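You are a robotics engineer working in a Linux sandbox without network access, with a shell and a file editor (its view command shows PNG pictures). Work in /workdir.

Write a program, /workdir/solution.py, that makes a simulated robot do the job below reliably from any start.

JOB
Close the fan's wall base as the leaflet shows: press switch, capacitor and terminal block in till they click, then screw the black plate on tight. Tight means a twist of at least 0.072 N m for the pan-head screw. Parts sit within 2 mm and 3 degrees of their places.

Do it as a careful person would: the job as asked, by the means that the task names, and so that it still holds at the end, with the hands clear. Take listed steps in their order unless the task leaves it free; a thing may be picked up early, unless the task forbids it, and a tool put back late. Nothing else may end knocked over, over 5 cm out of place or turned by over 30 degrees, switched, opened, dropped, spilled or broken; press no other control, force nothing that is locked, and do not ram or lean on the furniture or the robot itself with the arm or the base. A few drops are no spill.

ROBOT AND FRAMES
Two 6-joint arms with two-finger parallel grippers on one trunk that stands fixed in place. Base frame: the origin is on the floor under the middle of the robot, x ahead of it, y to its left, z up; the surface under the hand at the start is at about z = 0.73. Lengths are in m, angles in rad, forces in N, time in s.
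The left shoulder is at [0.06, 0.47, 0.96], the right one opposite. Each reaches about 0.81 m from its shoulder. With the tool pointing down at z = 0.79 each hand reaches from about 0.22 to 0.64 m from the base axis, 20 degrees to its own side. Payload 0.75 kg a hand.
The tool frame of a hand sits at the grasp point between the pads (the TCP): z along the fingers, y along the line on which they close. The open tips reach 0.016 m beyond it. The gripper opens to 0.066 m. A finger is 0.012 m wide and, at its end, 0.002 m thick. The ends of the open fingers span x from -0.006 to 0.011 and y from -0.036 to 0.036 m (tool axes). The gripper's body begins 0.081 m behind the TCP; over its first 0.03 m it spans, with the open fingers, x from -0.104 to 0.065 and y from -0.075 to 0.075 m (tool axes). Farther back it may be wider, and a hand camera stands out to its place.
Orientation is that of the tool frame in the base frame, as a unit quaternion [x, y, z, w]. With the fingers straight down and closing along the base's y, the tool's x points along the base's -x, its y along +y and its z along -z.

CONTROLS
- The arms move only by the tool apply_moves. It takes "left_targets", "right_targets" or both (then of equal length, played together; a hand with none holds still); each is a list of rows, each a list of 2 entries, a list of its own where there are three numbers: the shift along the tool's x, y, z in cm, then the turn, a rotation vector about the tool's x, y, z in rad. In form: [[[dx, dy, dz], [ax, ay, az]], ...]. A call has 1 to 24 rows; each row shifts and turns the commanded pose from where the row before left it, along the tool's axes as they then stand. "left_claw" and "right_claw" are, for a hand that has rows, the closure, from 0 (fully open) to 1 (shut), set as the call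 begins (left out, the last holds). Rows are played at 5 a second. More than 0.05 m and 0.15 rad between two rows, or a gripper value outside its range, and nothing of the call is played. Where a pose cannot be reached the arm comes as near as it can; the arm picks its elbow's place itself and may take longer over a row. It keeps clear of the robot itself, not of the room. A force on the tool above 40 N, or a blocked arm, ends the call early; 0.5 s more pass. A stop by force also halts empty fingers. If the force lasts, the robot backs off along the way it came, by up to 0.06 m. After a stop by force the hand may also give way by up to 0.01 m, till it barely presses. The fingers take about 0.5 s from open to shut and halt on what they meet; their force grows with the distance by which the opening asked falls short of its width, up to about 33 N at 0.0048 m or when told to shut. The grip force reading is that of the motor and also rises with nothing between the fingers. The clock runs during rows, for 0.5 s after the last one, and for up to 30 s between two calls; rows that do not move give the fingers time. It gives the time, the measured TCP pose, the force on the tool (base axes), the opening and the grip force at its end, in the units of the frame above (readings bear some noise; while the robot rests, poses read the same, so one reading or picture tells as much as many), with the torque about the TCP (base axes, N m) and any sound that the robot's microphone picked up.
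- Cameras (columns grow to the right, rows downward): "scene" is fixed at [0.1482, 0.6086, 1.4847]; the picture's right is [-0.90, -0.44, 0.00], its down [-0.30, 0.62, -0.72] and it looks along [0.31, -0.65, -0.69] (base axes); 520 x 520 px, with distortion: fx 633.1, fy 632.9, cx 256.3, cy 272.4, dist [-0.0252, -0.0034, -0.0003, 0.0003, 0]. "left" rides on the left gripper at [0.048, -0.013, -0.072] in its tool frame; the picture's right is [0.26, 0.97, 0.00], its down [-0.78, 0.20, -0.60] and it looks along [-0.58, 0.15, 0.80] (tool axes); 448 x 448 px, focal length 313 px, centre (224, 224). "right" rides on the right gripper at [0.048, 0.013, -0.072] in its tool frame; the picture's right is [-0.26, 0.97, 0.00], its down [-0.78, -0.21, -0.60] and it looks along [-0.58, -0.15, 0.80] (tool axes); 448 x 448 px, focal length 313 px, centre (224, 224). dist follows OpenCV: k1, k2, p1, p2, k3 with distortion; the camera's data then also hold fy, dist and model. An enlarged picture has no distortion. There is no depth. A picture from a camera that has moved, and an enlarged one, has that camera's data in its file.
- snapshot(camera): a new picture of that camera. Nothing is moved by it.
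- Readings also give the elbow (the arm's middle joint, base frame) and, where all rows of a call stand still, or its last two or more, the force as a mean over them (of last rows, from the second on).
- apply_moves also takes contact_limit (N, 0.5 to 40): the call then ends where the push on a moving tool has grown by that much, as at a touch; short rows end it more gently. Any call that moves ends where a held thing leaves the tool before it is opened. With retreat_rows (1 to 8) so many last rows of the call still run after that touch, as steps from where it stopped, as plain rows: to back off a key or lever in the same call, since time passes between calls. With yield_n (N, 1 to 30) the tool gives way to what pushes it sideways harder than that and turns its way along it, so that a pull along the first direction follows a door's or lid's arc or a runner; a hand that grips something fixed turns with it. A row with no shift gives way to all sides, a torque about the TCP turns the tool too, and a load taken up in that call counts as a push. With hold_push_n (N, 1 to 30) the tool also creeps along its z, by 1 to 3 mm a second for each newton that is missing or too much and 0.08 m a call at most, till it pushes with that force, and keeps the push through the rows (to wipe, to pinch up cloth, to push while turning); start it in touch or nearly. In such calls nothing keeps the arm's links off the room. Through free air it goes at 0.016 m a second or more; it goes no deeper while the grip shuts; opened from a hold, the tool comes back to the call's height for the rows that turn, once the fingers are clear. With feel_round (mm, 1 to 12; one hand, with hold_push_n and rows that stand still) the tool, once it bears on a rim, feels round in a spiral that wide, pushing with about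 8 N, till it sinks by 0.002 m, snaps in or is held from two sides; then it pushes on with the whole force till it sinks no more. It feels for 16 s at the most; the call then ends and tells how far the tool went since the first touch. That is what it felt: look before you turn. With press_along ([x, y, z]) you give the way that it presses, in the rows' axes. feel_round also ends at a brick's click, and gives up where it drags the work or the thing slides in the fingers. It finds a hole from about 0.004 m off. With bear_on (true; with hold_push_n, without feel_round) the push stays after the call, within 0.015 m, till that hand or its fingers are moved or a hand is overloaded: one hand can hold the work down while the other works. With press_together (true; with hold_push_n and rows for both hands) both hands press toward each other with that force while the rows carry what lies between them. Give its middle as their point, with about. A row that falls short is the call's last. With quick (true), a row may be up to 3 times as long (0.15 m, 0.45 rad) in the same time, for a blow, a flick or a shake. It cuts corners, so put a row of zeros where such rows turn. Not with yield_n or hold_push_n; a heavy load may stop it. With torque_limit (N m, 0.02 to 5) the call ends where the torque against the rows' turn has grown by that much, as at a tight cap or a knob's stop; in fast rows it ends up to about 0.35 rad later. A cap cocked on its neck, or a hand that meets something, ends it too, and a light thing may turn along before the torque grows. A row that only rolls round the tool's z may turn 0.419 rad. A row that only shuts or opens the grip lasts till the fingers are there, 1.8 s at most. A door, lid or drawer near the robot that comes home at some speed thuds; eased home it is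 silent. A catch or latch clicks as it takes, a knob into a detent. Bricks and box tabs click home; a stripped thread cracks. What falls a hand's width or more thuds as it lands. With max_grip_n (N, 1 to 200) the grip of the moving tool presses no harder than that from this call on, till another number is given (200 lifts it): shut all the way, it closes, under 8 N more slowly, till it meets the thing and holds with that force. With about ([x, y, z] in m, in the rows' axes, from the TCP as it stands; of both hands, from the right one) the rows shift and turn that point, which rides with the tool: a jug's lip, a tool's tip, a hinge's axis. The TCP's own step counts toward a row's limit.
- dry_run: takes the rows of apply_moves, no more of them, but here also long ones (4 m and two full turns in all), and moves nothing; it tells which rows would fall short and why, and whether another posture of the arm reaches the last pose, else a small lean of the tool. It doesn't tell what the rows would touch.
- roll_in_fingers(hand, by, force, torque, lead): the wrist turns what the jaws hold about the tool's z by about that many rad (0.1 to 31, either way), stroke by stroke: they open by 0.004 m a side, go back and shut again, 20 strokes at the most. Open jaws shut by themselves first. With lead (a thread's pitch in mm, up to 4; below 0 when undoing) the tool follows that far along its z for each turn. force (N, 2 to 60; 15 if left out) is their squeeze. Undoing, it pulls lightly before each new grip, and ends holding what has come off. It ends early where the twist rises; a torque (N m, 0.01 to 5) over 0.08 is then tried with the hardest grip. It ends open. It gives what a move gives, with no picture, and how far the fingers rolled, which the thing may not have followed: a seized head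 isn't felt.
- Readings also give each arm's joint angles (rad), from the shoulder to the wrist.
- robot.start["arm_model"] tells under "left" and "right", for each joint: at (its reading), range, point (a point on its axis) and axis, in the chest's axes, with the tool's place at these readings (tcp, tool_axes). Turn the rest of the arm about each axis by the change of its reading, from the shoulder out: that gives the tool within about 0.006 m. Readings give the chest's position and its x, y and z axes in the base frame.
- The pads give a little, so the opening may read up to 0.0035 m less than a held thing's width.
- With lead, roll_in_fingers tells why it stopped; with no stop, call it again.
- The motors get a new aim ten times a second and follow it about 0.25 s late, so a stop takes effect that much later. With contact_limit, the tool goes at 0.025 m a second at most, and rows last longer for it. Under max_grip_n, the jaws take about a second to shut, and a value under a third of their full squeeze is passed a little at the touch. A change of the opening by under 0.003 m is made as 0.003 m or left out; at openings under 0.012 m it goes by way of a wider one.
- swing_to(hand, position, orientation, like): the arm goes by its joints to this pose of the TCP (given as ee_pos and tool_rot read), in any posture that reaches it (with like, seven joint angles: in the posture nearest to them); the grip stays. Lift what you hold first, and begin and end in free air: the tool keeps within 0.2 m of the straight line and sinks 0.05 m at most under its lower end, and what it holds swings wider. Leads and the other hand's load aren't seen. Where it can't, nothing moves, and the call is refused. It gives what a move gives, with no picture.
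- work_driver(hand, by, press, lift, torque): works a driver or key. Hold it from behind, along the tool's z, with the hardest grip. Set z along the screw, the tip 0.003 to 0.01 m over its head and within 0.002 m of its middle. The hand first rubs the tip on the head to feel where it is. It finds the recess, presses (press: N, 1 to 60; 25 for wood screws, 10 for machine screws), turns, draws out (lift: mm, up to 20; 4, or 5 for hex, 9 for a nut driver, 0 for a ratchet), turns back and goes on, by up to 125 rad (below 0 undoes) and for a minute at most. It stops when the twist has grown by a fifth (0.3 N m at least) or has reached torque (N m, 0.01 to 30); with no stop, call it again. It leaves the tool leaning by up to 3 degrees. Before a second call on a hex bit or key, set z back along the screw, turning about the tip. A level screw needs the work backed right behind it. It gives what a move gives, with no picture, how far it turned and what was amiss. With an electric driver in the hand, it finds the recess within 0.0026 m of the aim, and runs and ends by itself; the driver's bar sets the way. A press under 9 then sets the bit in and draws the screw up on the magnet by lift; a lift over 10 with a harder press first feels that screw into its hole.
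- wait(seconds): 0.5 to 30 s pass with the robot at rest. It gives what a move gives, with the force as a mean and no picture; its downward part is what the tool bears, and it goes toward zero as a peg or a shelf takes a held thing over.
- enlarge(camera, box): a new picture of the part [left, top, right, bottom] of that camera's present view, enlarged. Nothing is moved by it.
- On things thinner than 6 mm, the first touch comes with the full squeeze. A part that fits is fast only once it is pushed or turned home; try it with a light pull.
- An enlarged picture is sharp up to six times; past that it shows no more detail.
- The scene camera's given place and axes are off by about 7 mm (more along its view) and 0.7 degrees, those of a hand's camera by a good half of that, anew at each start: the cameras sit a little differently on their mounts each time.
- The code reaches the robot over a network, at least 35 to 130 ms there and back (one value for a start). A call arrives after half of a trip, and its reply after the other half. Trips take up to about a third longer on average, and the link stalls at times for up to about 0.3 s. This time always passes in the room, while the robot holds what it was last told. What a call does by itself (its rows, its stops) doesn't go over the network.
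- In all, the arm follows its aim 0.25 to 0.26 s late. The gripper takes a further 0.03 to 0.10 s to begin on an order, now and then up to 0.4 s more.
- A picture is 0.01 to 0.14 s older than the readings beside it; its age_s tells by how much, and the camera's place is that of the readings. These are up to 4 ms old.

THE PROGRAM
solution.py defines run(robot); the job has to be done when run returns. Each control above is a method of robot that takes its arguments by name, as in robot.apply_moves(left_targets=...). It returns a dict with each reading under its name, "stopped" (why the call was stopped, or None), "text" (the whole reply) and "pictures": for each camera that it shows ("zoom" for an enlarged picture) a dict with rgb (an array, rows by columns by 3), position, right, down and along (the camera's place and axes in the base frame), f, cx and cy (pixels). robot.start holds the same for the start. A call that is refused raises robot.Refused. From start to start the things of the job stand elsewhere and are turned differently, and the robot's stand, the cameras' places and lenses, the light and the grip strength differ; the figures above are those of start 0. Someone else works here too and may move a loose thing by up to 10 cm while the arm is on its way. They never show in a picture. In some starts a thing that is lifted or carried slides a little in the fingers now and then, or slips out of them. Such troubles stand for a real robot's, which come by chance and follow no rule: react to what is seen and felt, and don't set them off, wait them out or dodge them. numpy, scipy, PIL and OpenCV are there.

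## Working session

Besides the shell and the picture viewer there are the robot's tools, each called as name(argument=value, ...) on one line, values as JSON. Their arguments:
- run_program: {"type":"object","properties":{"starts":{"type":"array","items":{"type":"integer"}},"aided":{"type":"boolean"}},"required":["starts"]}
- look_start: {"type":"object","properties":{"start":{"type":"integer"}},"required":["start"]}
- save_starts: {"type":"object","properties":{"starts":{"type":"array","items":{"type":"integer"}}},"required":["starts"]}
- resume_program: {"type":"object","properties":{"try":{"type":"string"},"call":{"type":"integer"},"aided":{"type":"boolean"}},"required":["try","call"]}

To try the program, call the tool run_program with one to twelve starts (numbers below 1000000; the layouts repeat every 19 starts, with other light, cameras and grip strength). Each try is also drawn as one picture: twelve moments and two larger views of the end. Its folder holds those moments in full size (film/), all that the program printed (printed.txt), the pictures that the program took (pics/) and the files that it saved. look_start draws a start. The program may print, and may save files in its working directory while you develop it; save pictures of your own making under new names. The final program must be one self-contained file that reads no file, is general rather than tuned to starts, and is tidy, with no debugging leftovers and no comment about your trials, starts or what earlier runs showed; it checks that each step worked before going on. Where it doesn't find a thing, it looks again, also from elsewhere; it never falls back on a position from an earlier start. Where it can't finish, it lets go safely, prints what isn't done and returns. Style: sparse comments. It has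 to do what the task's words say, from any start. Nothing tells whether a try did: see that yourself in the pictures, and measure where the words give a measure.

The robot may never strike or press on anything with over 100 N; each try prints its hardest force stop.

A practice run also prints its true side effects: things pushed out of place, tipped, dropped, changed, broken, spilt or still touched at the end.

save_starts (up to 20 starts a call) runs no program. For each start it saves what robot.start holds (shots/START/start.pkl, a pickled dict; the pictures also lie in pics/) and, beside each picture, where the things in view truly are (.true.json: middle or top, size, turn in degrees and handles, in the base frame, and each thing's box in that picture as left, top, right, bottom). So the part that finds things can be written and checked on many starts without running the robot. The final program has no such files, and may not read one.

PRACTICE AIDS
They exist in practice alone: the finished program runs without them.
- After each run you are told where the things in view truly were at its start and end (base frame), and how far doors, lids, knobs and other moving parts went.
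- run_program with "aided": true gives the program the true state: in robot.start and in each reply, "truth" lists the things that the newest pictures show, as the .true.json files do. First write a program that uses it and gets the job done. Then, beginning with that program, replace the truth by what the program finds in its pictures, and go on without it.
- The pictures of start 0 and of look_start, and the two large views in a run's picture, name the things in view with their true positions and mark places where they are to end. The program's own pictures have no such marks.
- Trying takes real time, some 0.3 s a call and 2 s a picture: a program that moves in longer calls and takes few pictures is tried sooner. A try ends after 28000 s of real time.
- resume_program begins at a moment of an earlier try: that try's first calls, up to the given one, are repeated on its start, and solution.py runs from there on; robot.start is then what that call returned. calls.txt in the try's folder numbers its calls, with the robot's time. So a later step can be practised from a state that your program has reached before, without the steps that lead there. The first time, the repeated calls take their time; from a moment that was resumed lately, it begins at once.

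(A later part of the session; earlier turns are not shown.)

```bash
cd /workdir && cat lib/g_bench.py && cat lib/e_world.py
```

```text
# What lies where

class Bench:
    """Knows the things on the table, and looks for them."""

    def __init__(self, robot):
        self.robot, self.rig = robot, Rig(robot)
        self.home = None
        self.loose, self.fitted = [], []
        self.plate, self.closed = None, False
        self.lost, self.refuted = None, []

    def chart(self, without=None):
        """Redraw the map of heights from what is known."""
        rig, world = self.rig, World()
        home = rig.board if self.home is None else self.home
        places = [carry(inv(home), thing.place) / MM for thing in self.loose]
        foot = max([120] + [min(x + 25, 150) for x, y, _ in places if y < 250])
        for z in range(20, 290, 20):
            world.add(carry(home, box((foot + 0.33 * (z - 20), 400), (-300, 240), (z,))))
        for ys, (x, z) in itertools.product(((290, 540), (-560, -270)), ((0, 20), (15, 45), (35, 65))):
            world.add(carry(home, box((max(foot, 140) + x, 400), ys, (z,))))
        for corners in FIXTURES:
            world.add(carry(rig.board, corners))
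        for corners in INSIDE + (LID if self.closed else []):
            world.add(carry(rig.housing, corners))
        world.add(carry(rig.housing, pear(1.5, RIM)[:, :3]), wall=4)
        world.ground = world.heights.copy()
        for corners in self.solids([thing for thing in self.loose if thing is not without]):
            world.add(corners)
        if self.plate is not None:
            for corners in LID:
                world.add(carry(self.plate, corners), up=self.plate[:3, 2])
        rig.world = world.finish()

    def solids(self, loose):
        return ([carry(self.rig.housing, corners) for thing in self.fitted for corners in thing.solids()]
                + [corners for thing in loose for corners in thing.solids()])

    def housing_edges(self, view, T):
        if self.closed:
            return CLOSED_EDGES
        return [("light", open_housing_edges(len(self.fitted)))]

    def view_housing(self, arm, distance, **wishes):
        middle = carry(self.rig.housing, Z * 0.05)
        shot = self.rig.look(arm, middle, distance, **wishes)
        shot.whole()
        shot.zoom(middle, 0.12)
        seen = self.rig.register(shot, self.housing_edges)
        if seen and arm.white.min() == 1:
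            view = shot.views[-1]
            uv = view.project(carry(self.rig.housing, box((-32, -26, 26, 32), range(-30, 70, 5), (21,))))
            colour = np.median(sample(view.rgb, uv[view.shows(uv)]), axis=0)
            arm.white = colour / colour.mean()
            log("white", arm.white, colour)  # dbg
        self.chart()
        return seen

    def find_housing(self, arm, looks=1):
        """Measure the housing's place anew, from farther off each time that it is not where it was."""
        sides = Z, (-0.5, -0.5 * arm.sign, 1), (-0.4, 0.3 * arm.sign, 1)
        misses = 0
        self.rig.unsettle(3 * MM, 0.015, MM)
        for side in sides * 3:
            if self.view_housing(arm, 0.24 + 0.02 * misses, side=side):
                looks -= 1
                if looks <= 0:
                    return
            else:
                misses, looks = misses + 1, 2
                self.rig.unsettle(0.012 * misses, 0.05 * misses, MM)
        raise Trouble("the housing is nowhere to be seen")

    def glance(self, arm):
        """Correct the housing's place from where a hand stands, past what it holds. Tells if it was seen."""
        shot = Shot(self.rig, arm)
        view = shot.whole()
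        if arm.held is not None:
            view.hidden |= view.mask([carry(shot.tool, arm.held)], 6)
        self.rig.unsettle(MM, 0.005, 0.5 * MM)
        keep(self.rig, shot, "glance")  # dbg
        return self.rig.register(shot, self.housing_edges)

    def has_fitted(self, kind):
        return any(thing.kind is kind for thing in self.fitted)

    def is_fastened(self, place):
        """Whether a place lies over a screw that is already in."""
        place = carry(inv(self.rig.housing), place)
        return place[2] > 0.05 and any(norm((thing.place - place)[:2]) < 7 * MM for thing in self.fitted if thing.kind is SCREW)

    def first(self, kind):
        return next((thing for thing in self.loose if thing.kind is kind), None)

    def notice(self, shot, kind, anywhere):
        """Add the things of a kind that a shot newly shows; unless they may be anywhere, off the housing only."""
        rig, view = self.rig, shot.views[0]
        plainer = [thing for thing in self.loose if thing.kind in PLAINEST_FIRST[:PLAINEST_FIRST.index(kind) + 1]]
        solids = [carry(rig.board, corners) for corners in DRIVER + HOLES] + self.solids(plainer)
        ignored = [drum(3, (PLATE_TOP,), *boss) for boss in BOSSES] if anywhere else [SHELL]
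        solids += [carry(rig.housing, corners) for corners in ignored]
        scale = view.f / (view.pose[2, 3] - TABLE)
        x, y, _ = view.on_level(np.dstack(np.meshgrid(*[range(view.size)] * 2)), TABLE + 0.01).transpose(2, 0, 1)
        beyond = (x < 0.2) | (x > self.home[0, 3] + 0.27) | (y > max(self.home[1, 3] + 0.57, rig.board[1, 3] + 0.43))
        covered = view.mask(solids, 2 * MM * scale) | beyond
        for uv in kind.hints(view, scale, covered):
            ray = np.vstack([view.on_level(uv, TABLE + z * MM + 0.5 * kind.reach) for z in range(62 if anywhere else 19, -1, -1)])
            place = ray[np.argmax(ray[:, 2] - 0.5 * kind.reach < rig.world.level(ray, rig.world.ground) + MM)]
            if view.coloured([place + box(*[(-0.35, 0.35)] * 3) * kind.reach / MM], *kind.hue) < 0.25:
                continue
            zoom, window = shot.zoom(place, 1.8 * kind.size), max(0.6 * kind.reach, 9 * MM)
            shot.views.remove(zoom)
            pose, share = kind.search([zoom], place, (window, window, 0))
            shown, likeness = zoom.shows(zoom.project(carry(pose, kind.corners))).mean(), kind.likeness(zoom, pose)
            log("notice", kind.name, place * 1000, "share %.2f shown %.2f likeness %.2f" % (share, shown, likeness), near_truth(pose))  # dbg
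            earlier = plainer + [thing for thing in self.refuted if thing.kind is kind]
            known = self.is_fastened(pose[:3, 3]) or any(thing.covers(pose[:3, 3]) for thing in earlier)
            if share > 0.6 and shown > 0.8 and likeness > 1 and not known:
                plainer.append(Thing(kind, pose, share * min(likeness, 1.5)))
                self.loose = [thing for thing in self.loose if not plainer[-1].covers(thing.place)] + plainer[-1:]
                DBG.append((plainer[-1], zoom))  # dbg

    def survey(self, done):
        """Look over the table from place after place, first where a thing was lost, till done(looks) holds."""
        rig, old = self.rig, list(self.loose)
        spots = [carry(rig.board, (0, y, 0.015)) for y in (0.19, 0.33)]
        spots += [np.array([x, self.home[1, 3] + y, 0.745]) for x in (self.home[0, 3] + 0.09, 0.28) for y in (0.2, 0.34)]
        spots += [carry(rig.board, (x, y, 0.015)) for y in (0.26, 0.1, 0.4, -0.06) for x in (0.11, -0.11)]
        if self.lost is not None:
            near = np.r_[self.lost[:2], min(rig.world.level(self.lost), TABLE + 0.06) + 0.01]
            spots += [carry(rig.housing, (0, y, 0.04)) for y in (0.06, -0.06)]
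            spots = [near] + sorted(spots, key=lambda spot: norm(spot - near))
        for looks, (side, spot) in enumerate(itertools.product((Z, (-0.4, 0.4, 1), (0.2, -0.5, 1)), spots)):
            if done(looks):
                break
            if looks == len(spots):
                self.refuted = []
            try:
                shot = rig.look(rig.left, spot, 0.25, side=side)
            except OutOfReach:
                continue
            shot.whole()
            rig.register(shot, board_edges, BOARD)
            self.chart()
            for kind in PLAINEST_FIRST:
                if kind is SCREW or not any(thing.kind is kind and thing.plain > 1.25 for thing in self.loose + self.fitted):
                    self.notice(shot, kind, self.lost is not None and self.closed == (kind is SCREW))
            keep(rig, shot, "survey")  # dbg
        self.loose.sort(key=lambda thing: 0 if thing in old else -thing.plain)
        self.chart()

    def mislay(self, kind, place):
        """Note that a thing may have come to lie under a place, to be looked for there first."""
        self.lost = np.r_[place[:2], min(self.rig.world.level(place, self.rig.world.ground) + 0.4 * kind.reach, place[2])]
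        self.loose = [thing for thing in self.loose if thing.plain or norm(thing.place - self.lost) > 0.01]
        self.loose.insert(0, Thing(kind, frame(self.lost), plain=0))

    def recover(self, place):
        """Look for a lost thing about the place where it was lost."""
        old, self.lost = set(self.loose), place
        self.survey(lambda looks: set(self.loose) - old or looks >= 4)

    def locate(self, thing):
        """Measure a thing's pose from several sides. Tells whether it is still there."""
        rig, kind, pose, views, sights = self.rig, thing.kind, thing.pose, [], []
        self.chart(thing)
        for i in range(5):
            side = (Z, (-0.7, 0.4, 1), (-0.4, -0.7, 1), 0.6 * Z + pose[:3, 0], 0.6 * Z - pose[:3, 0])[i]
            shot = rig.look(rig.left, thing.place, 0.16, side=side, avoid=sights)
            views.append(shot.zoom(thing.place, 1.3 * kind.size + 0.01))
            keep(rig, shot, "close", kind=kind.name, pose=thing.pose)  # dbg
            sights.append(unit(thing.place - views[-1].pose[:3, 3]))
            if i >= 2:
                pose, share = kind.search(views, thing.place, (0.01, 0.01, 0.012))
                sure, likeness = kind.right_way_up(views, pose)[1], np.median([kind.likeness(view, pose) for view in views])
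                log("locate", kind.name, pose[:3, 3] * 1000, pose[:3, 2], "share %.2f likeness %.2f sure %.2f" % (share, likeness, sure), near_truth(pose))  # dbg
                if share < 0.4 or likeness < 0.7 or self.is_fastened(pose[:3, 3]):
                    break
                if share > 0.55 and sure > 0.25 or i == 4:
                    thing.pose, thing.plain = self.grounded(kind, pose), thing.plain or share
                    self.loose = [other for other in self.loose if other is thing or not thing.covers(other.place)]
                    self.chart(thing)
                    return True
        self.loose.remove(thing)
        self.refuted += [thing] if thing.plain else []
        return False

    def grounded(self, kind, pose):
        """A measured pose, made to rest on what lies under it."""
        world, tilt = self.rig.world, np.cross(kind.at_rest(pose), pose[2, :3])
        around = carry(pose, kind.corners)[:, None] + drum(3, (0,), n=4)
        if norm(tilt) < (22 if np.ptp(world.level(around, world.ground)) < MM else 6) * DEG:
            pose = pose @ turn(tilt)
        corners = carry(pose, kind.corners)
        gaps = corners[:, 2] - world.level(corners, world.ground)
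        gaps = gaps[abs(gaps) < 4 * MM]
        log("grounded", norm(tilt) / DEG, gaps.min() / MM if len(gaps) else None)  # dbg
        return moved(pose, -Z * gaps.min()) if len(gaps) else pose

    def find(self, kind):
        """A loose thing of a kind, freshly measured."""
        for _ in range(8):
            self.survey(lambda _: self.first(kind))
            thing = self.first(kind)
            if thing is None:
                break
            if self.locate(thing):
                return thing
            self.recover(thing.place)
        raise Trouble(f"the {kind.name} is nowhere to be seen")
# What stands in the way

def hull_points(corners, spacing):
    """Points on the faces of a box."""
    low, high = corners.min(0), corners.max(0)
    grid = np.array(list(itertools.product(*(np.linspace(a, b, 2 + int((b - a) / spacing)) for a, b in zip(low, high)))))
    return grid[(np.isclose(grid, low) | np.isclose(grid, high)).any(1)]


def finger_points(gap):
    """Points on the fingers' ends, and on the rest of them."""
    ends, rest = [], []
    for side in (-1, 1):
        sections = finger_sections(gap, side)
        rings = np.concatenate([sections, (sections[:, [0, 1, 3, 2]] + sections[:, [1, 3, 2, 0]]) / 2], 1)
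        ends += list(np.linspace(rings[0], rings[1], 12))
        rest += list(rings[1:]) + list((rings[1:-1] + rings[2:]) / 2)
    return np.vstack(ends), np.vstack(rest)


GRIPPER = (box((-27, 20), (-75, 75), (-81, -112)), box((-104, -58), (-32, 32), (-90, -135)),
           box((40, 64), (-24, 24), (-70, -92)))
BODY = np.vstack([hull_points(corners, 0.016) for corners in GRIPPER])
BULK = np.vstack([*GRIPPER, box((4,), (-25, 25), (10, -35))])


class World:
    """A map of heights over the table."""

    ORIGIN, CELLS = np.array([0.0, -0.8]), (1600, 1000)

    def __init__(self):
        self.heights = np.full(self.CELLS, TABLE, np.float32)
        self.add(box((0, 185), (-600, 600), (855,)))
        self.ground = self.heights
        self.finish()

    def cells(self, points):
        return (points[..., :2] - self.ORIGIN) / MM

    def add(self, corners, wall=0, up=Z):
        """Raise the map to the top of a convex solid, which faces up, or of a wall of some mm along its outline."""
        uv = self.cells(corners)
        low = np.clip(uv.min(0) - wall - 2, 0, None).astype(int)
        patch = self.heights[low[1]:max(int(uv[:, 1].max()) + wall + 3, 0), low[0]:max(int(uv[:, 0].max()) + wall + 3, 0)]
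        if patch.size:
            mask, hull = np.zeros(patch.shape, np.uint8), cv2.convexHull(np.round((uv - low) * 8).astype(np.int32))
            if wall:
                cv2.polylines(mask, [hull], True, 1, wall - 1, shift=3)
            else:
                cv2.fillConvexPoly(mask, hull, 1, shift=3)
            x, y = (self.ORIGIN[i] + (low[i] + np.arange(patch.shape[1 - i])) * MM for i in (0, 1))
            top = ((corners @ up).max() - up[0] * x - up[1] * y[:, None]) / up[2]
            np.maximum(patch, top, out=patch, where=mask > 0)

    def finish(self):
        self.near, self.wide, self.far = (cv2.dilate(self.heights, np.ones((n, n), np.uint8)) for n in (3, 13, 45))
        return self

    def level(self, points, heights=None):
        uv = np.clip(self.cells(points) + 0.5, 0, np.array(self.CELLS[::-1]) - 1).astype(int)
        return (self.heights if heights is None else heights)[uv[..., 1], uv[..., 0]]

    def above(self, points, wide=False):
        return points[..., 2] - self.level(points, self.wide if wide else self.near)

    def rooms(self, tools, gap):
        """The height over the map of the fingers' ends, and of the rest of the gripper, at these poses."""
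        ends, rest = finger_points(gap)
        return self.above(carry(tools, ends)).min(1), self.above(carry(tools, np.vstack([rest, BODY])), True).min(1)

    def room(self, tools, gap):
        ends, rest = self.rooms(tools, gap)
        return np.minimum(ends, rest - 4 * MM)

    def headroom(self, tool):
        """The height of the fingers, open or shut, over all that stands near them."""
        points = carry(tool, np.vstack([*finger_points(0), *finger_points(WIDEST)]))
        return (points[:, 2] - self.level(points, self.far)).min()

    def hides(self, point, sights):
        """Which sights to a point the map blocks."""
        return (self.above(point - sights[:, None] * np.arange(24, 120, 3)[:, None] * MM, True) < 0).any(1)
```

```bash
cd /workdir && cat lib/f_rig.py
```

```text
# The robot: moving, looking, and calibrating both arms on the housing

ARM_SPREAD = np.r_[0.025, 0.02, 0.03, 0.05, 0.035, 0.07, 0, 0.001, 0.001, 0.004, 0.004, 0.01,
                   np.full(3, 0.3 * MM), np.full(3, 0.003), 1.5 * MM]
JITTER = np.repeat([[0.4 * MM, 0.0015, 0.1 * MM, 0.002], [0.4 * MM, 0.0015, 0.1 * MM, 0.0003]], 3, 1)
HOUSING, BOARD = 0, 1
STILL = [[0, 0, 0], [0, 0, 0]]


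def parking(arm):
    return frame((0.34, -0.4 * arm.sign, 0.99), leaning(0.25 * arm.sign, 0))


class Shot:
    """The pictures that a hand's camera takes from one place."""

    def __init__(self, rig, arm):
        rig.refresh()
        rig.stale = True
        self.robot, self.arm, self.q, self.gap = rig.robot, arm, arm.q.copy(), arm.gap
        self.tool = arm.pose()
        self.views = []

    def add(self, picture):
        view = View(picture, self.tool @ self.arm.lens(), self.arm.white)
        view.hide_fingers(self.tool, self.gap, 0.7 * MM)
        self.views.append(view)
        return view

    def whole(self):
        return self.add(self.robot.snapshot(camera=self.arm.side)["pictures"][self.arm.side])

    def zoom(self, point, radius):
        v = carry(inv(self.tool @ self.arm.lens()), point)
        f = self.arm.f / max(v[2], 0.02)
        half = int(np.clip(radius * f, 38, 224))
        left, top = (int(c) for c in np.clip(224 + f * v[:2] - half, 0, 448 - 2 * half))
        reply = self.robot.enlarge(camera=self.arm.side, box=[left, top, left + 2 * half, top + 2 * half])
        return self.add(reply["pictures"]["zoom"])

    def place(self, tool):
        self.tool = tool
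        for view in self.views:
            view.pose = tool @ self.arm.lens()


class Rig:
    def __init__(self, robot):
        self.robot = robot
        self.left, self.right = self.arms = Arm("left", robot.start), Arm("right", robot.start)
        self.places = np.array([(0.5, -0.1, 0.0)] * 2)
        self.doubt = np.diag(np.r_[ARM_SPREAD, ARM_SPREAD, np.zeros(6)] ** 2)
        self.unsettle(0.1, 0.2, MM)
        self.world = World()
        self.clicked = self.stale = False

    @property
    def housing(self):
        return flat_frame(*self.places[HOUSING])

    @property
    def board(self):
        return flat_frame(*self.places[BOARD])

    def other(self, arm):
        return self.right if arm is self.left else self.left

    def take(self, reply):
        for arm in self.arms:
            arm.read(reply)
        self.stale = False
        self.clicked |= bool(re.search(r"heard:.*(snap|click)", reply["text"]))
        return reply

    def swing(self, arm, command):
        T = arm.chain(command)[2]
        self.take(self.robot.swing_to(hand=arm.side, position=T[:3, 3].tolist(), like=np.insert(command, 2, 0).tolist(),
                                      orientation=Rotation.from_matrix(T[:3, :3]).as_quat().tolist()))
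        arm.command = command

    def reset(self, arm):
        """Give an arm a known command where it stands."""
        arm.drift = np.zeros(6)
        try:
            self.swing(arm, arm.aim(arm.q))
        except self.robot.Refused:
            arm.command = arm.q.copy()
        arm.lead = np.zeros(6)

    def play(self, paths, gap=None, rest=0, **options):
        """Run the arms' commands through lists of joint vectors, all of one length."""
        rows = {arm: [] for arm in paths}
        for commands in zip(*paths.values()):
            n = max(arm.rows_to(command) for arm, command in zip(paths, commands))
            for arm, command in zip(paths, commands):
                poses = [arm.chain(c)[2] for c in np.linspace(arm.command, command, n + 1)]
                steps = [twist(inv(a) @ b).reshape(2, 3) * [[100], [1]] for a, b in zip(poses, poses[1:])]
                rows[arm] += np.round(steps, 8).tolist()
                arm.command, arm.lead = command, arm.lead + command - arm.command
        for arm in paths:
            rows[arm] += [STILL] * rest
            if gap is not None:
                arm.squeezing = gap == 0
                options[arm.side + "_claw"] = float(np.clip(1 - gap / WIDEST, 0, 1))
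        for i in range(0, len(rows[arm]), 24):
            reply = self.take(self.robot.apply_moves(**{a.side + "_targets": r[i:i + 24] for a, r in rows.items()}, **options))
            if reply["stopped"] or "out of reach" in reply["text"]:
                for arm in paths:
                    log("stop", arm.side, arm.q, arm.force, twist(arm.pose()), "apart %.0f room %.0f" % (self.apart(arm, arm.q) / MM, self.clearance(arm, arm.q) / MM))  # dbg
                    self.reset(arm)
                raise Trouble(f"a move was stopped: {reply['stopped'] or 'out of reach'}")
        return reply

    @staticmethod
    def commands(arm, course):
        """Commands that lead an arm along a course of readings, and the way each joint goes last."""
        commands, way, mark = [], np.zeros(6), arm.q.copy()
        for q in course:
            going = abs(q - mark) > 0.0008
            way, mark = np.where(going, np.sign(q - mark), way), np.where(going, q, mark)
            commands.append(np.where(way != 0, arm.aim(q, way), arm.command))
        return commands, way

    def follow(self, arm, course, free=True, **options):
        commands, way = self.commands(arm, course)
        reply = self.play({arm: commands}, **options)
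        arm.lead = np.where(way != 0, way * arm.band(arm.q), arm.lead)
        arm.learn(0.55 * free)
        return reply

    def glide(self, arm, T, pace=20 * MM, **options):
        """Move the tool straight to a pose, at a pace per row."""
        here = arm.pose()
        step = twist(inv(here) @ T)
        n = 1 + int(max(norm(step[:3]) / pace, norm(step[3:]) / 0.1))
        return self.follow(arm, [arm.joints(blend(here, T, (i + 1) / n)) for i in range(n)], **options)

    def shift(self, arm, by, rows=1, free=True, **options):
        """Shift the command without turning it, which the arm follows most finely."""
        T, q, band = moved(arm.chain(arm.command)[2], arm.errors[18] * Z), arm.q, arm.band(arm.q)
        commands = [arm.solve(moved(T, by * (i + 1) / rows)) for i in range(rows)]
        if np.isnan(commands).any():
            raise Trouble(f"a place is beyond the {arm.side} arm's reach")
        lead = arm.lead + commands[-1] - arm.command
        reply = self.play({arm: commands}, **options)
        gone = arm.q - q - CREEP * np.clip(lead, -band, band)
        lead = np.clip(lead - (arm.q - q), -band, band)
        arm.lead = np.where(abs(gone) > 0.001, lead + np.clip(abs(gone) / 0.004, 0.5, 1) * (np.sign(gone) * band - lead), lead)
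        arm.learn(0.6 * free)
        return reply

    def creep(self, arm, step, point=TIP, **options):
        by = arm.shift_for(step, point)
        return self.shift(arm, by, 1 + int(norm(by) / (3 * MM)), rest=1, **options)

    def refresh(self):
        """Read the arms anew if they had time to creep."""
        if self.stale:
            self.take(self.robot.wait(seconds=0.5))

    def settle(self, arm, goal, point=TIP, within=0.6 * MM, tries=8, height=0.5):
        """Bring a point of the tool to a place close by, a miss in z weighed by height. Gives the miss that is left."""
        self.refresh()
        for left in range(tries, -1, -1):
            miss = goal - carry(arm.pose(), point)
            off = norm(miss * (1, 1, height))
            if off < within * (1 + 0.1 * (tries - left)) or not left:
                log("settle %d off %.1f" % (tries - left, off / MM)) if tries > 3 else None  # dbg
                return off
            self.creep(arm, 0.9 * miss, point)
            FORCES.append(norm(arm.force))  # dbg
            if norm(arm.force) > 28:
                log("blocked", arm.side, arm.q, arm.force, miss * 1000, "apart %.0f room %.0f" % (self.apart(arm, arm.q) / MM, self.clearance(arm, arm.q) / MM))  # dbg
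                self.reset(arm)
                raise Trouble(f"the {arm.side} hand is blocked")

    def lower(self, arm, goal, point=TIP, within=0.8 * MM):
        """Bring a point of the tool straight down to a goal."""
        for height in (22, 16, 10, 5, 2):
            if carry(arm.pose(), point)[2] > goal[2] + (height + 2) * MM:
                self.settle(arm, goal + Z * height * MM, point, within * (1.2 + height / 10), 2)
        return self.settle(arm, goal, point, within)

    def alight(self, arm, goal, point=TIP):
        """Set a point of the tool down at a goal, or on what stops it just above, without dragging it. Gives the miss."""
        for _ in range(4):
            self.lower(arm, goal + Z * 3.5 * MM, point, 0.6 * MM)
            self.creep(arm, goal - carry(arm.pose(), point), point, free=False)
            short = (carry(arm.pose(), point) - goal)[2]
            if short > 0.5 * MM:
                self.creep(arm, -Z * min(short, 2 * MM), point, free=False)
            miss = carry(arm.pose(), point) - goal
            log("alight %.1f" % (short / MM), miss * 1000)  # dbg
            if norm(miss[:2]) < 1.3 * MM:
                break
        return miss

    def descend(self, arm, goal, point):
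        """Creep down toward a goal with a light push, which is taken back if something bars the way. Gives the place reached."""
        places, commands = [carry(arm.pose(), point)], [arm.command]
        while places[-1][2] > goal[2] + 0.5 * MM and len(places) < 9:
            self.creep(arm, np.clip(goal - places[-1], np.array((-0.7, -0.7, -2.2)) * MM, 0.7 * MM), point, free=False)
            places.append(carry(arm.pose(), point))
            commands.append(arm.command)
            if len(places) > 2 and (places[-3] - places[-1])[2] < 0.7 * MM:
                self.play({arm: [commands[-3]]})
                break
        log("   descend", np.array(places)[:, 2] * 1000 - goal[2] * 1000, (places[-1] - goal)[:2] * 1000, arm.force)  # dbg
        return places[-1]

    def lean_on(self, arm, forces, point=TIP, start=None, rows=3):
        """Bear on what the tool touches with about these forces, one after the other."""
        q, commands = arm.q if start is None else start, [arm.command]
        for force in np.atleast_2d(forces):
            commands += list(np.linspace(commands[-1], arm.bearing(q, force, point), rows + 1)[1:])
        reply = self.play({arm: commands[1:]}, rest=1)
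        arm.lead = np.clip(commands[-1] - arm.aim(arm.q), -arm.band(q), arm.band(q))
        return reply

    def wiggle(self, arm, push, point, start, sideways):
        """Bear down and nudge to all sides, so that a held thing finds its seat."""
        self.lean_on(arm, [sideways * heading(a) - Z * push for a in np.arange(9) * np.pi / 4] + [-Z * push], point, start, 2)

    def feel_round(self, arm, push, width):
        """Bear down and feel round in a spiral till the held thing sinks into its place, then ease off."""
        down = -arm.chain(arm.command)[2][2, :3]
        rows = {arm.side + "_targets": [STILL] * 6}
        self.take(self.robot.apply_moves(**rows, hold_push_n=push, feel_round=width / MM, press_along=down.tolist()))
        log("felt", arm.force, "gap %.1f" % (arm.gap / MM))  # dbg
        self.reset(arm)

    def jaws(self, arm, gap, **options):
        return self.play({arm: [arm.command]}, gap=gap, rest=2, **options)

    def find_lens(self, arm, picture):
        """Place a hand's camera on its gripper by the outline of the open fingers. Tells if they were seen well."""
        view, edges = View(picture, from_twist(np.array(MOUNTS[arm.side]))), finger_edges(arm.gap)
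        T, _, share = fit(lambda *_: [("dark", edges)], [view], np.eye(4), spread_of(3 * MM, 0.007),
                          np.array([2, 1.5, 1, 0.6, 0.4, 0.3]) * MM, match_fingers(view, edges))
        log("lens", arm.side, twist(T) * 1000, share)  # dbg
        if share > max(arm.lens_match, 0.5):
            arm.mount, arm.lens_match = inv(T) @ view.pose, share
        return arm.lens_match > 0.85

    def state(self):
        return np.r_[self.left.errors, self.right.errors, self.places.ravel()]

    def sighted(self, arm, q, which, x):
        """A thing's pose in an arm's camera under a state; its slope by the state, and the scatter about it."""
        first = 19 * self.arms.index(arm)
        own = np.r_[first:first + 19, np.arange(3) + 38 + 3 * which]
        middle = frame(Z * 0.05 * (which == HOUSING))

        def seen(v):
            camera = arm.pose(q, v[:19]) @ from_twist(v[22:28]) @ arm.lens(v[:19])
            return inv(camera) @ flat_frame(*v[19:22]) @ middle @ from_twist(v[28:]) @ inv(middle)

        v = np.r_[x[own], np.zeros(12)]
        T, J = seen(v), np.zeros((6, len(x)))
        slope = np.array([twist(inv(T) @ seen(v + d)) for d in np.eye(len(v)) * 1e-4]).T / 1e-4
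        J[:, own] = slope[:, :22]
        return T, J, slope[:, 22:] * JITTER[which] ** 2 @ slope[:, 22:].T

    def register(self, shot, edges, which=HOUSING):
        """Fit the housing or the board in a shot, and correct its place and the arm's model. Tells if it was seen."""
        shot.place(shot.arm.pose(shot.q))
        _, J, scatter = self.sighted(shot.arm, shot.q, which, self.state())
        expected, spread = flat_frame(*self.places[which]), J @ self.doubt @ J.T + scatter
        unsure = np.sqrt(np.trace(spread[:2, :2]) + 0.01 * spread[5, 5])
        guess = find_shell(shot.views[0], expected, spread, unsure) if which == HOUSING and unsure > 4 * MM else None
        reaches = [r * MM for r in (7, 5, 4, 3, 2.5, 2, 1.5, 1, 0.7, 0.5) if r * MM < 3 * unsure + MM]
        T, information, share = fit(edges, shot.views, expected, spread, reaches, guess)
        surprise = twist(inv(expected) @ T)
        odd = np.sqrt(surprise @ np.linalg.solve(spread, surprise))
        log("register", shot.arm.side, which, "unsure %.1f share %.2f odd %.1f" % (unsure / MM, share, odd))  # dbg
        if share < 0.5 or odd > 7:
            return False
        noise = np.linalg.inv(information + np.eye(6))
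        self.sightings.append((shot.arm, shot.q, which, inv(shot.views[0].pose) @ T, noise))
        self.adjust()
        shot.place(flat_frame(*self.places[which]) @ inv(T) @ shot.tool)
        if len(self.sightings) > 14:
            self.unsettle(0, 0)
        return True

    def adjust(self):
        """Solve for the arms' errors and the places from the sightings since the things last moved."""
        x0, doubt = self.prior
        x = self.state()
        for _ in range(3):
            slopes, misses, noises = [], [], []
            for arm, q, which, seen, noise in self.sightings:
                T, J, scatter = self.sighted(arm, q, which, x)
                slopes.append(J)
                misses.append(twist(inv(T) @ seen))
                noises.append(noise + scatter)
            J = np.vstack(slopes)
            gain = doubt @ J.T @ np.linalg.inv(J @ doubt @ J.T + block_diag(*noises))
            step = x0 + gain @ (np.concatenate(misses) + J @ (x - x0)) - x
            x = x + step
            if abs(step).max() < 0.003:
                break
        self.left.errors, self.right.errors, self.places = x[:19], x[19:38], x[38:].reshape(2, 3)
        self.doubt = doubt - gain @ J @ doubt

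    def unsettle(self, shift, turn, play=0.0):
        """Allow for the board having slid with the housing, and for the housing's play in its cradle."""
        self.doubt = (self.doubt + self.doubt.T) / 2
        self.doubt[38:, 38:] += np.kron(np.ones((2, 2)), np.diag([shift, shift, turn]) ** 2)
        self.doubt[38:41, 38:41] += np.diag([play, play, play / 0.1]) ** 2
        self.prior, self.sightings = (self.state(), self.doubt), []

    def apart(self, arm, q):
        """The room between an arm at these readings and the other arm."""
        other = self.other(arm)
        own, others = (np.vstack([a.limbs(j), carry(a.pose(j), BULK)]) for a, j in ((arm, q), (other, other.q)))
        return norm(own[:, None] - others).min() - 0.07

    def clearance(self, arm, q, gap=None):
        """The room between an arm at these readings and all else, while its fingers go to a gap."""
        T, gaps = arm.pose(q), [arm.gap] if gap is None else np.linspace(gap, arm.gap, int(1.9 + abs(gap - arm.gap) / 0.025))
        room = [self.world.room(T[None], gap)[0] for gap in gaps]
        room += [self.world.above(arm.limbs(q), True).min() - 0.04, self.apart(arm, q)]
        if arm.held is not None:
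            room.append(self.world.above(carry(T, arm.held), True).min())
        return min(room)

    def draw_apart(self):
        """Move the hands away from each other if they are close."""
        for arm in sorted(self.arms * 2, key=lambda arm: -arm.pose()[2, 3]):
            if self.apart(arm, arm.q) < 0:
                self.reset(arm)
                goals = [moved(arm.pose(), 0.04 * unit(way)) for way in box((-1, 0, 1), (-1, 0, 1), (0, 1))]
                rooms = [self.clearance(arm, arm.joints(T)) if arm.slack(T) > 0 else -1 for T in goals]
                self.glide(arm, goals[np.argmax(rooms)], pace=8 * MM)

    def leg(self, arm, start, goal, gap):
        """A free course of readings, raised at the shoulder where it has to be; None if there is none."""
        n = 4 * (5 + int(abs(goal - start).max() / 0.1))
        share = np.arange(1, n + 1) / n
        ends = self.clearance(arm, start, gap), self.clearance(arm, goal, gap)
        needed = np.minimum(0.025, np.minimum(ends[0] + 0.04 * share, ends[1] + 0.04 * (1 - share)) - 2 * MM)
        direct = start + share[:, None] * (goal - start)
        for rise in (0, 0.08, 0.16, 0.3, 0.5):
            lift = rise * np.eye(6)[1]
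            if all(self.clearance(arm, q - lift, gap) >= need for q, need in zip(direct, needed)):
                course = list(direct[3::4] - lift)
                return course if rise == 0 else [start - lift, *course, goal - lift / 2, goal]
        return None

    def route(self, arm, goal, gap):
        """A course of readings to a goal, if need be by way of the parking place."""
        course, via = self.leg(arm, arm.q, goal, gap), arm.joints(parking(arm))
        if course is None:
            first, second = self.leg(arm, arm.q, via, gap), self.leg(arm, via, goal, gap)
            course = first and second and first + second
        if course is None:
            raise Trouble(f"the {arm.side} arm finds no free way")
        return course

    def travel(self, arm, T, gap=None, rest=0):
        if self.apart(arm, arm.joints(T)) < 0.03:
            self.park(self.other(arm))
        self.reset(arm)
        self.follow(arm, self.route(arm, arm.joints(T), gap), gap=gap, rest=rest)

    def rise(self, arm, height=0.045, pace=10 * MM):
        """Lift the tool, as straight up as the arm's reach allows."""
        T = arm.pose()
        inward = unit((arm.shoulder - T[:3, 3]) * (1, 1, 0))
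        ways = [moved(T, height * (Z + k * inward)) for k in (0, 0.2, 0.5)] + [moved(T, Z * height / 2)]
        self.glide(arm, next((way for way in ways if arm.slack(way) > 0), T), pace=pace, rest=1)

    def park(self, arm):
        if norm(twist(inv(parking(arm)) @ arm.pose())) > 0.05:
            self.travel(arm, parking(arm))

    def shadow(self, arm, target, sights):
        """Which sights to a target pass through a hand."""
        points = carry(inv(arm.pose()), target - sights[:, None] * np.arange(10, 160, 8)[:, None] * MM) - TIP
        return ((abs(points[..., 2] + 0.1) < 0.105) & (norm(points[..., :2]) < 0.015 - 0.7 * points[..., 2])).any(1)

    def vantage(self, arm, gap, target, distance, side=(0, 0, 1), roll=None, avoid=(), pixel=(215, 190)):
        """The way to a place where the camera sees a target from about the given side, not along earlier sights."""
        sights = np.array([-Z] + [heading(a) * np.sin(b) - Z * np.cos(b)
                                  for b in np.arange(10, 71, 10) * DEG for a in np.arange(0, 360, 20) * DEG])
        cost = angle(-sights, np.array(side, float)) + sum(2 * np.maximum(0, 0.6 - angle(sights, sight)) for sight in avoid)
        cost += 2 * (self.world.hides(target, sights) | self.shadow(self.other(arm), target, sights))
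        grids = np.meshgrid(range(len(sights)), np.arange(0, 360, 15) * DEG, (0, 0.04, 0.08, 0.14))
        k, rolls, farther = (grid.ravel() for grid in grids)
        right = unit(np.cross(sights[k], np.c_[np.cos(rolls), np.sin(rolls), 0 * rolls]))
        T = np.tile(np.eye(4), (len(k), 1, 1))
        T[:, :3, :3] = np.stack([right, np.cross(sights[k], right), sights[k]], -1)
        T[:, :3, 3] = target - (distance + farther)[:, None] * sights[k]
        T = T @ from_twist(np.array([0, 0, 0, pixel[1] - 224, 224 - pixel[0], 0]) / 313) @ inv(arm.lens())
        slack, q = arm.slack(T), arm.solve(T)
        cost = cost[k] + 8 * farther + 0.05 * np.nan_to_num(abs(q - arm.q).sum(1)) - np.minimum(slack, 0.25)
        others = carry(self.other(arm).pose(), BULK)
        cost += 3 * (norm(carry(T, np.outer((0, -0.1), Z))[:, :, None] - others).min((1, 2)) < 0.13)
        if roll is not None:
            cost += 0.5 * abs(wrap(rolls - roll))
        for k in np.argsort(cost + 100 * (slack < 0.08))[:1200]:
            if slack[k] >= 0.08 and self.world.headroom(T[k]) > 0.01 and self.clearance(arm, q[k] - arm.errors[:6], gap) > 0.02:
                try:
                    return self.route(arm, arm.joints(T[k]), gap)
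                except Trouble:
                    continue
        raise OutOfReach(f"the {arm.side} camera cannot be brought to look")

    def look(self, arm, target, distance, **wishes):
        gap = WIDEST if arm.held is None else None
        self.follow(arm, self.vantage(arm, gap, target, distance, **wishes), gap=gap, rest=2)
        return Shot(self, arm)
```

```bash
cd /workdir && cat lib/z_dev.py tmp/dv.py tmp/full.py tmp/x109.py; cat runs/070_start119/printed.txt; cat runs/070_start114/printed.txt
```

```text
import os, pickle, sys, time
np.set_printoptions(suppress=True, linewidth=200, precision=2)
LOGF = [None]
def log(*a):
    print(*[round(float(x), 3) if isinstance(x, (float, np.floating)) else x for x in a], file=LOGF[0] or sys.stdout, flush=True)
def overlay(view, points=(), k=1.5, im=None, col=(255, 0, 0)):
    if im is None: im = cv2.resize(np.clip(view.rgb, 0, 255).astype(np.uint8), None, fx=k, fy=k, interpolation=cv2.INTER_CUBIC)
    if len(points):
        for u, v in (view.project(points) + .5) * k - .5:
            if 0 <= u < im.shape[1] - 1 and 0 <= v < im.shape[0] - 1: cv2.circle(im, (int(u * 8), int(v * 8)), 9, col, -1, cv2.LINE_AA, 3)
    return im
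def sheet(name, ims, cols=4):
    ims = list(ims)
    while len(ims) % cols: ims.append(ims[0] * 0)
    cv2.imwrite(name, np.vstack([np.hstack(ims[i:i + cols]) for i in range(0, len(ims), cols)])[..., ::-1])
KEPT = []; TRUTH = {}
import collections; DBG = collections.deque(maxlen=int(os.environ.get("NDBG", 0)))
def keep(rig, s, tag, **more):
    KEPT.append(dict(tag=tag, side=s.arm.side, q=s.q, gap=s.gap, tool=s.tool, places=rig.places.copy(), mount=s.arm.mount, errors=s.arm.errors,
        views=[dict(rgb=np.clip(v.rgb * s.arm.white + .5, 0, 255).astype(np.uint8), f=v.f, cx=v.centre[0] + .5, cy=v.centre[1] + .5, pose=v.pose) for v in s.views], truth=SPY[0].truth if SPY[0] else None, white=s.arm.white, **more))
SPY = [None]
class Spy:
    """Wraps the robot: counts calls, remembers the truth, logs sounds and stops."""
    def __init__(self, robot):
        self.robot, self.start, self.Refused, self.n, self.truth, self.time = robot, robot.start, robot.Refused, 0, robot.start.get('truth'), 0; SPY[0] = self
    def __getattr__(self, name):
        def call(**k):
            if self.time > LIMIT[0]: raise Quit()
            self.n += 1; r = getattr(self.robot, name)(**k)
            if r.get('truth'): self.truth = r['truth']
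            self.time = r.get('time', self.time); self.last = r
            extra = [l for l in r['text'].splitlines() if l.strip() and not l.startswith(('left_', 'right_', 'time', 'chest', 'truth', 'left joints', 'right joints')) and name not in ('snapshot', 'enlarge')]
            extra = [l for l in extra if not l.startswith('stops so far')]
            if extra and VERBOSE[0]: log('  [%d %s t=%.0f]' % (self.n, name, self.time), ' / '.join(extra)[:400])
            return r
        return call
VERBOSE = [True]
def save(job, name):
    import io
    class P(pickle.Pickler):
        def persistent_id(self, o):
            if isinstance(o, Spy): return 'robot'
            if isinstance(o, World): return 'world'
            if isinstance(o, Kind): return o.name
            if isinstance(o, View): return 'view'
            if isinstance(o, type) and o.__name__ in globals() and o is globals()[o.__name__] and o.__module__ not in ('numpy', 'builtins'): return 'class ' + o.__name__
    f = io.BytesIO(); P(f).dump(job); open(name + '.ck', 'wb').write(f.getvalue()); log('checkpoint', name, 'call', SPY[0].n, 'time', SPY[0].time)
def restore(robot):
    import io, base64
    class U(pickle.Unpickler):
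        def persistent_load(self, k):
            if k.startswith('class '): return globals()[k[6:]]
            return {'robot': robot, 'world': None, 'view': None, **{o.name: o for o in globals().values() if isinstance(o, Kind)}}[k]
    job = U(io.BytesIO(base64.b64decode(STATE))).load()
    job.rig.sightings = [(s[0].arm, s[0].q, *s[1:]) if len(s) == 4 else s for s in job.rig.sightings]
    job.rig.stale = False
    for arm in job.rig.arms:
        if not hasattr(arm, 'drift'): arm.drift = np.zeros(6); arm.squeezing = False
    job.screws.tried = getattr(job.screws, 'tried', set())
    job.bench.refuted = getattr(job.bench, 'refuted', [])
    job.bench.chart(); return job
def keep_view(view, tag, points=(), **more):
    KEPT.append(dict(tag=tag, views=[dict(rgb=np.clip(view.rgb + .5, 0, 255).astype(np.uint8), f=view.f, cx=view.centre[0] + .5, cy=view.centre[1] + .5, pose=view.pose)], points=points, white=1.0, call=SPY[0].n if SPY[0] else 0, **more))
def screw_truth(pose):
    T = [t for t in SPY[0].truth or [] if t['name'] == 'pan-head screw' and norm(np.array(t['centre']) - pose[:3, 3]) < .025]
    return [(t['centre'][2], t['yaw'], t['tilt']) for t in T]
def near_truth(pose):
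    T = [(norm(np.array(t['centre']) - pose[:3, 3]), t) for t in (SPY[0].truth if SPY[0] else None) or [] if any(k in t['name'] for k in ('head screw', 'switch', 'capac', 'terminal'))]
    if not T: return ''
    d, t = min(T, key=lambda a: a[0])
    return '<%s %.0fmm tilt %d>' % (t['name'].split()[-1], d / MM, t['tilt']) if d < .025 else '<nothing>'
def probe(rig, kind, tag):
    rig.robot.snapshot(camera="left")
    log('probe', tag, [(t['name'], t['centre'], t['yaw'], t['tilt']) for t in SPY[0].truth or [] if kind.name.split()[0] in t['name']])
LIMIT = [1e9]
class Quit(BaseException): pass
def rss():
    import resource; return resource.getrusage(resource.RUSAGE_SELF).ru_maxrss // 1024
FORCES = []
IMS=[]
def peek(rig,P,tag,r=0.02,move=None,arm=None,d=(0.17,0.21,0.25,0.3)):
    arm=arm or rig.right
    if move is not None:
        for dist in d:
            try: rig.look(arm,P,dist,side=move); break
            except Trouble: pass
    s=Shot(rig,arm); v=s.zoom(P,r); keep(rig,s,tag)
    im=overlay(v,k=1); im=(255*(im/255.)**.7).astype(np.uint8); cv2.putText(im,tag,(5,20),0,.7,(255,0,0),2); IMS.append(im); return s
def truth(rig,near=None):
    for t in SPY[0].truth or []:
        if 'screw' in str(t.get('name')) and 'driver' not in str(t.get('name')): log('   truth',t)
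def run(robot):
    LOGF[0]=open('out.txt','w'); robot=Spy(robot); job=restore(robot) if STATE else Job(robot)
    try: main(robot,job,job.rig)
    except (Exception, Quit):
        import traceback; log(traceback.format_exc())
    finally:
        if IMS: sheet('sheet.png',IMS,3 if len(IMS)<10 else 4)
        pickle.dump(KEPT,open('log.pkl','wb')); log('end',robot.n,robot.time)
UNTIL = None
def brief():
    T = SPY[0].truth or []
    return '; '.join('%s %s y%d t%d' % (t['name'].split()[-1], np.round(np.array(t.get('centre', t.get('top', (0, 0, 0)))) * 1000).astype(int).tolist(), t.get('yaw', 0), t.get('tilt', 0)) for t in T if any(k in t['name'] for k in ('head screw', 'switch', 'capac', 'terminal', 'plate', 'housing', 'base')))
def main(robot, job, rig):
    VERBOSE[0] = True
    LIMIT[0] = 4600
    first = getattr(job, 'step_no', 0)
    for i, (name, step, looker) in enumerate(job.steps()):
        if i < first: continue
        t0 = time.process_time()
        log('=== STEP', i, name, 'call', robot.n, 'time', robot.time)
        ok = job.attempt(name, step, looker)
        log('=== DONE' if ok else '=== FAILED', i, name, 'cpu %.0f rss %d' % (time.process_time() - t0, rss()), brief())
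        if not ok: break
        job.step_no = i + 1
        save(job, 's%02d' % (i + 1))
        pickle.dump(KEPT, open('log%02d.pkl' % i, 'wb')); KEPT.clear()
        if UNTIL is not None and i >= UNTIL: return
    job.attempt("clearing the hands", job.regroup, None)
    log('twists', job.screws.twists)
    log('forces', np.percentile(FORCES, (50, 90, 99, 100)))
def main(robot, job, rig):
    VERBOSE[0] = True
    LIMIT[0] = 3000
    boss = BOSSES[2]
    ok = job.attempt("inserting", lambda: job.screws.insert(boss), rig.left)
    log('=== RESULT', ok, brief())
    if ok:
        try:
            t = job.bench.find(SCREW); log('found', t.place * 1000, near_truth(t.pose))
        except Trouble as e: log('TROUBLE', e)
        log('=== END', brief())
pressing in the capacitor: a move was stopped: stopped in row 3 (left hand): the force on the tool passed its limit at 41 N (the readings are from after the stop); the commanded pose is now the measured one
fastening screw 2: a move was stopped: stopped in row 6 (left hand): the held thing left the tool; the commanded pose is now the measured one
fastening screw 4: the screw cannot be gripped where it lies
fastening screw 4: the screw cannot be gripped where it lies
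fastening screw 4: the screw cannot be gripped where it lies
fastening screw 4: the screw cannot be gripped where it lies
fastening screw 4: the screw cannot be gripped where it lies
fastening screw 4: the screw cannot be gripped where it lies
fastening screw 4: the screw cannot be gripped where it lies
fastening screw 4: the screw cannot be gripped where it lies
fastening screw 4: the screw cannot be gripped where it lies
fastening screw 4: the screw cannot be gripped where it lies
Not done: fastening screw 4, putting the board back
Screw 1 held a twist of 0.084 N m: tight
Screw 2 held a twist of 0.122 N m: tight
Screw 3 held a twist of 0.118 N m: tight
pressing in the capacitor: the capacitor has shifted in the fingers
Screw 1 held a twist of 0.150 N m: tight
Screw 2 held a twist of 0.123 N m: tight
Screw 3 held a twist of 0.048 N m: not shown to be tight
Screw 4 held a twist of 0.141 N m: tight
```

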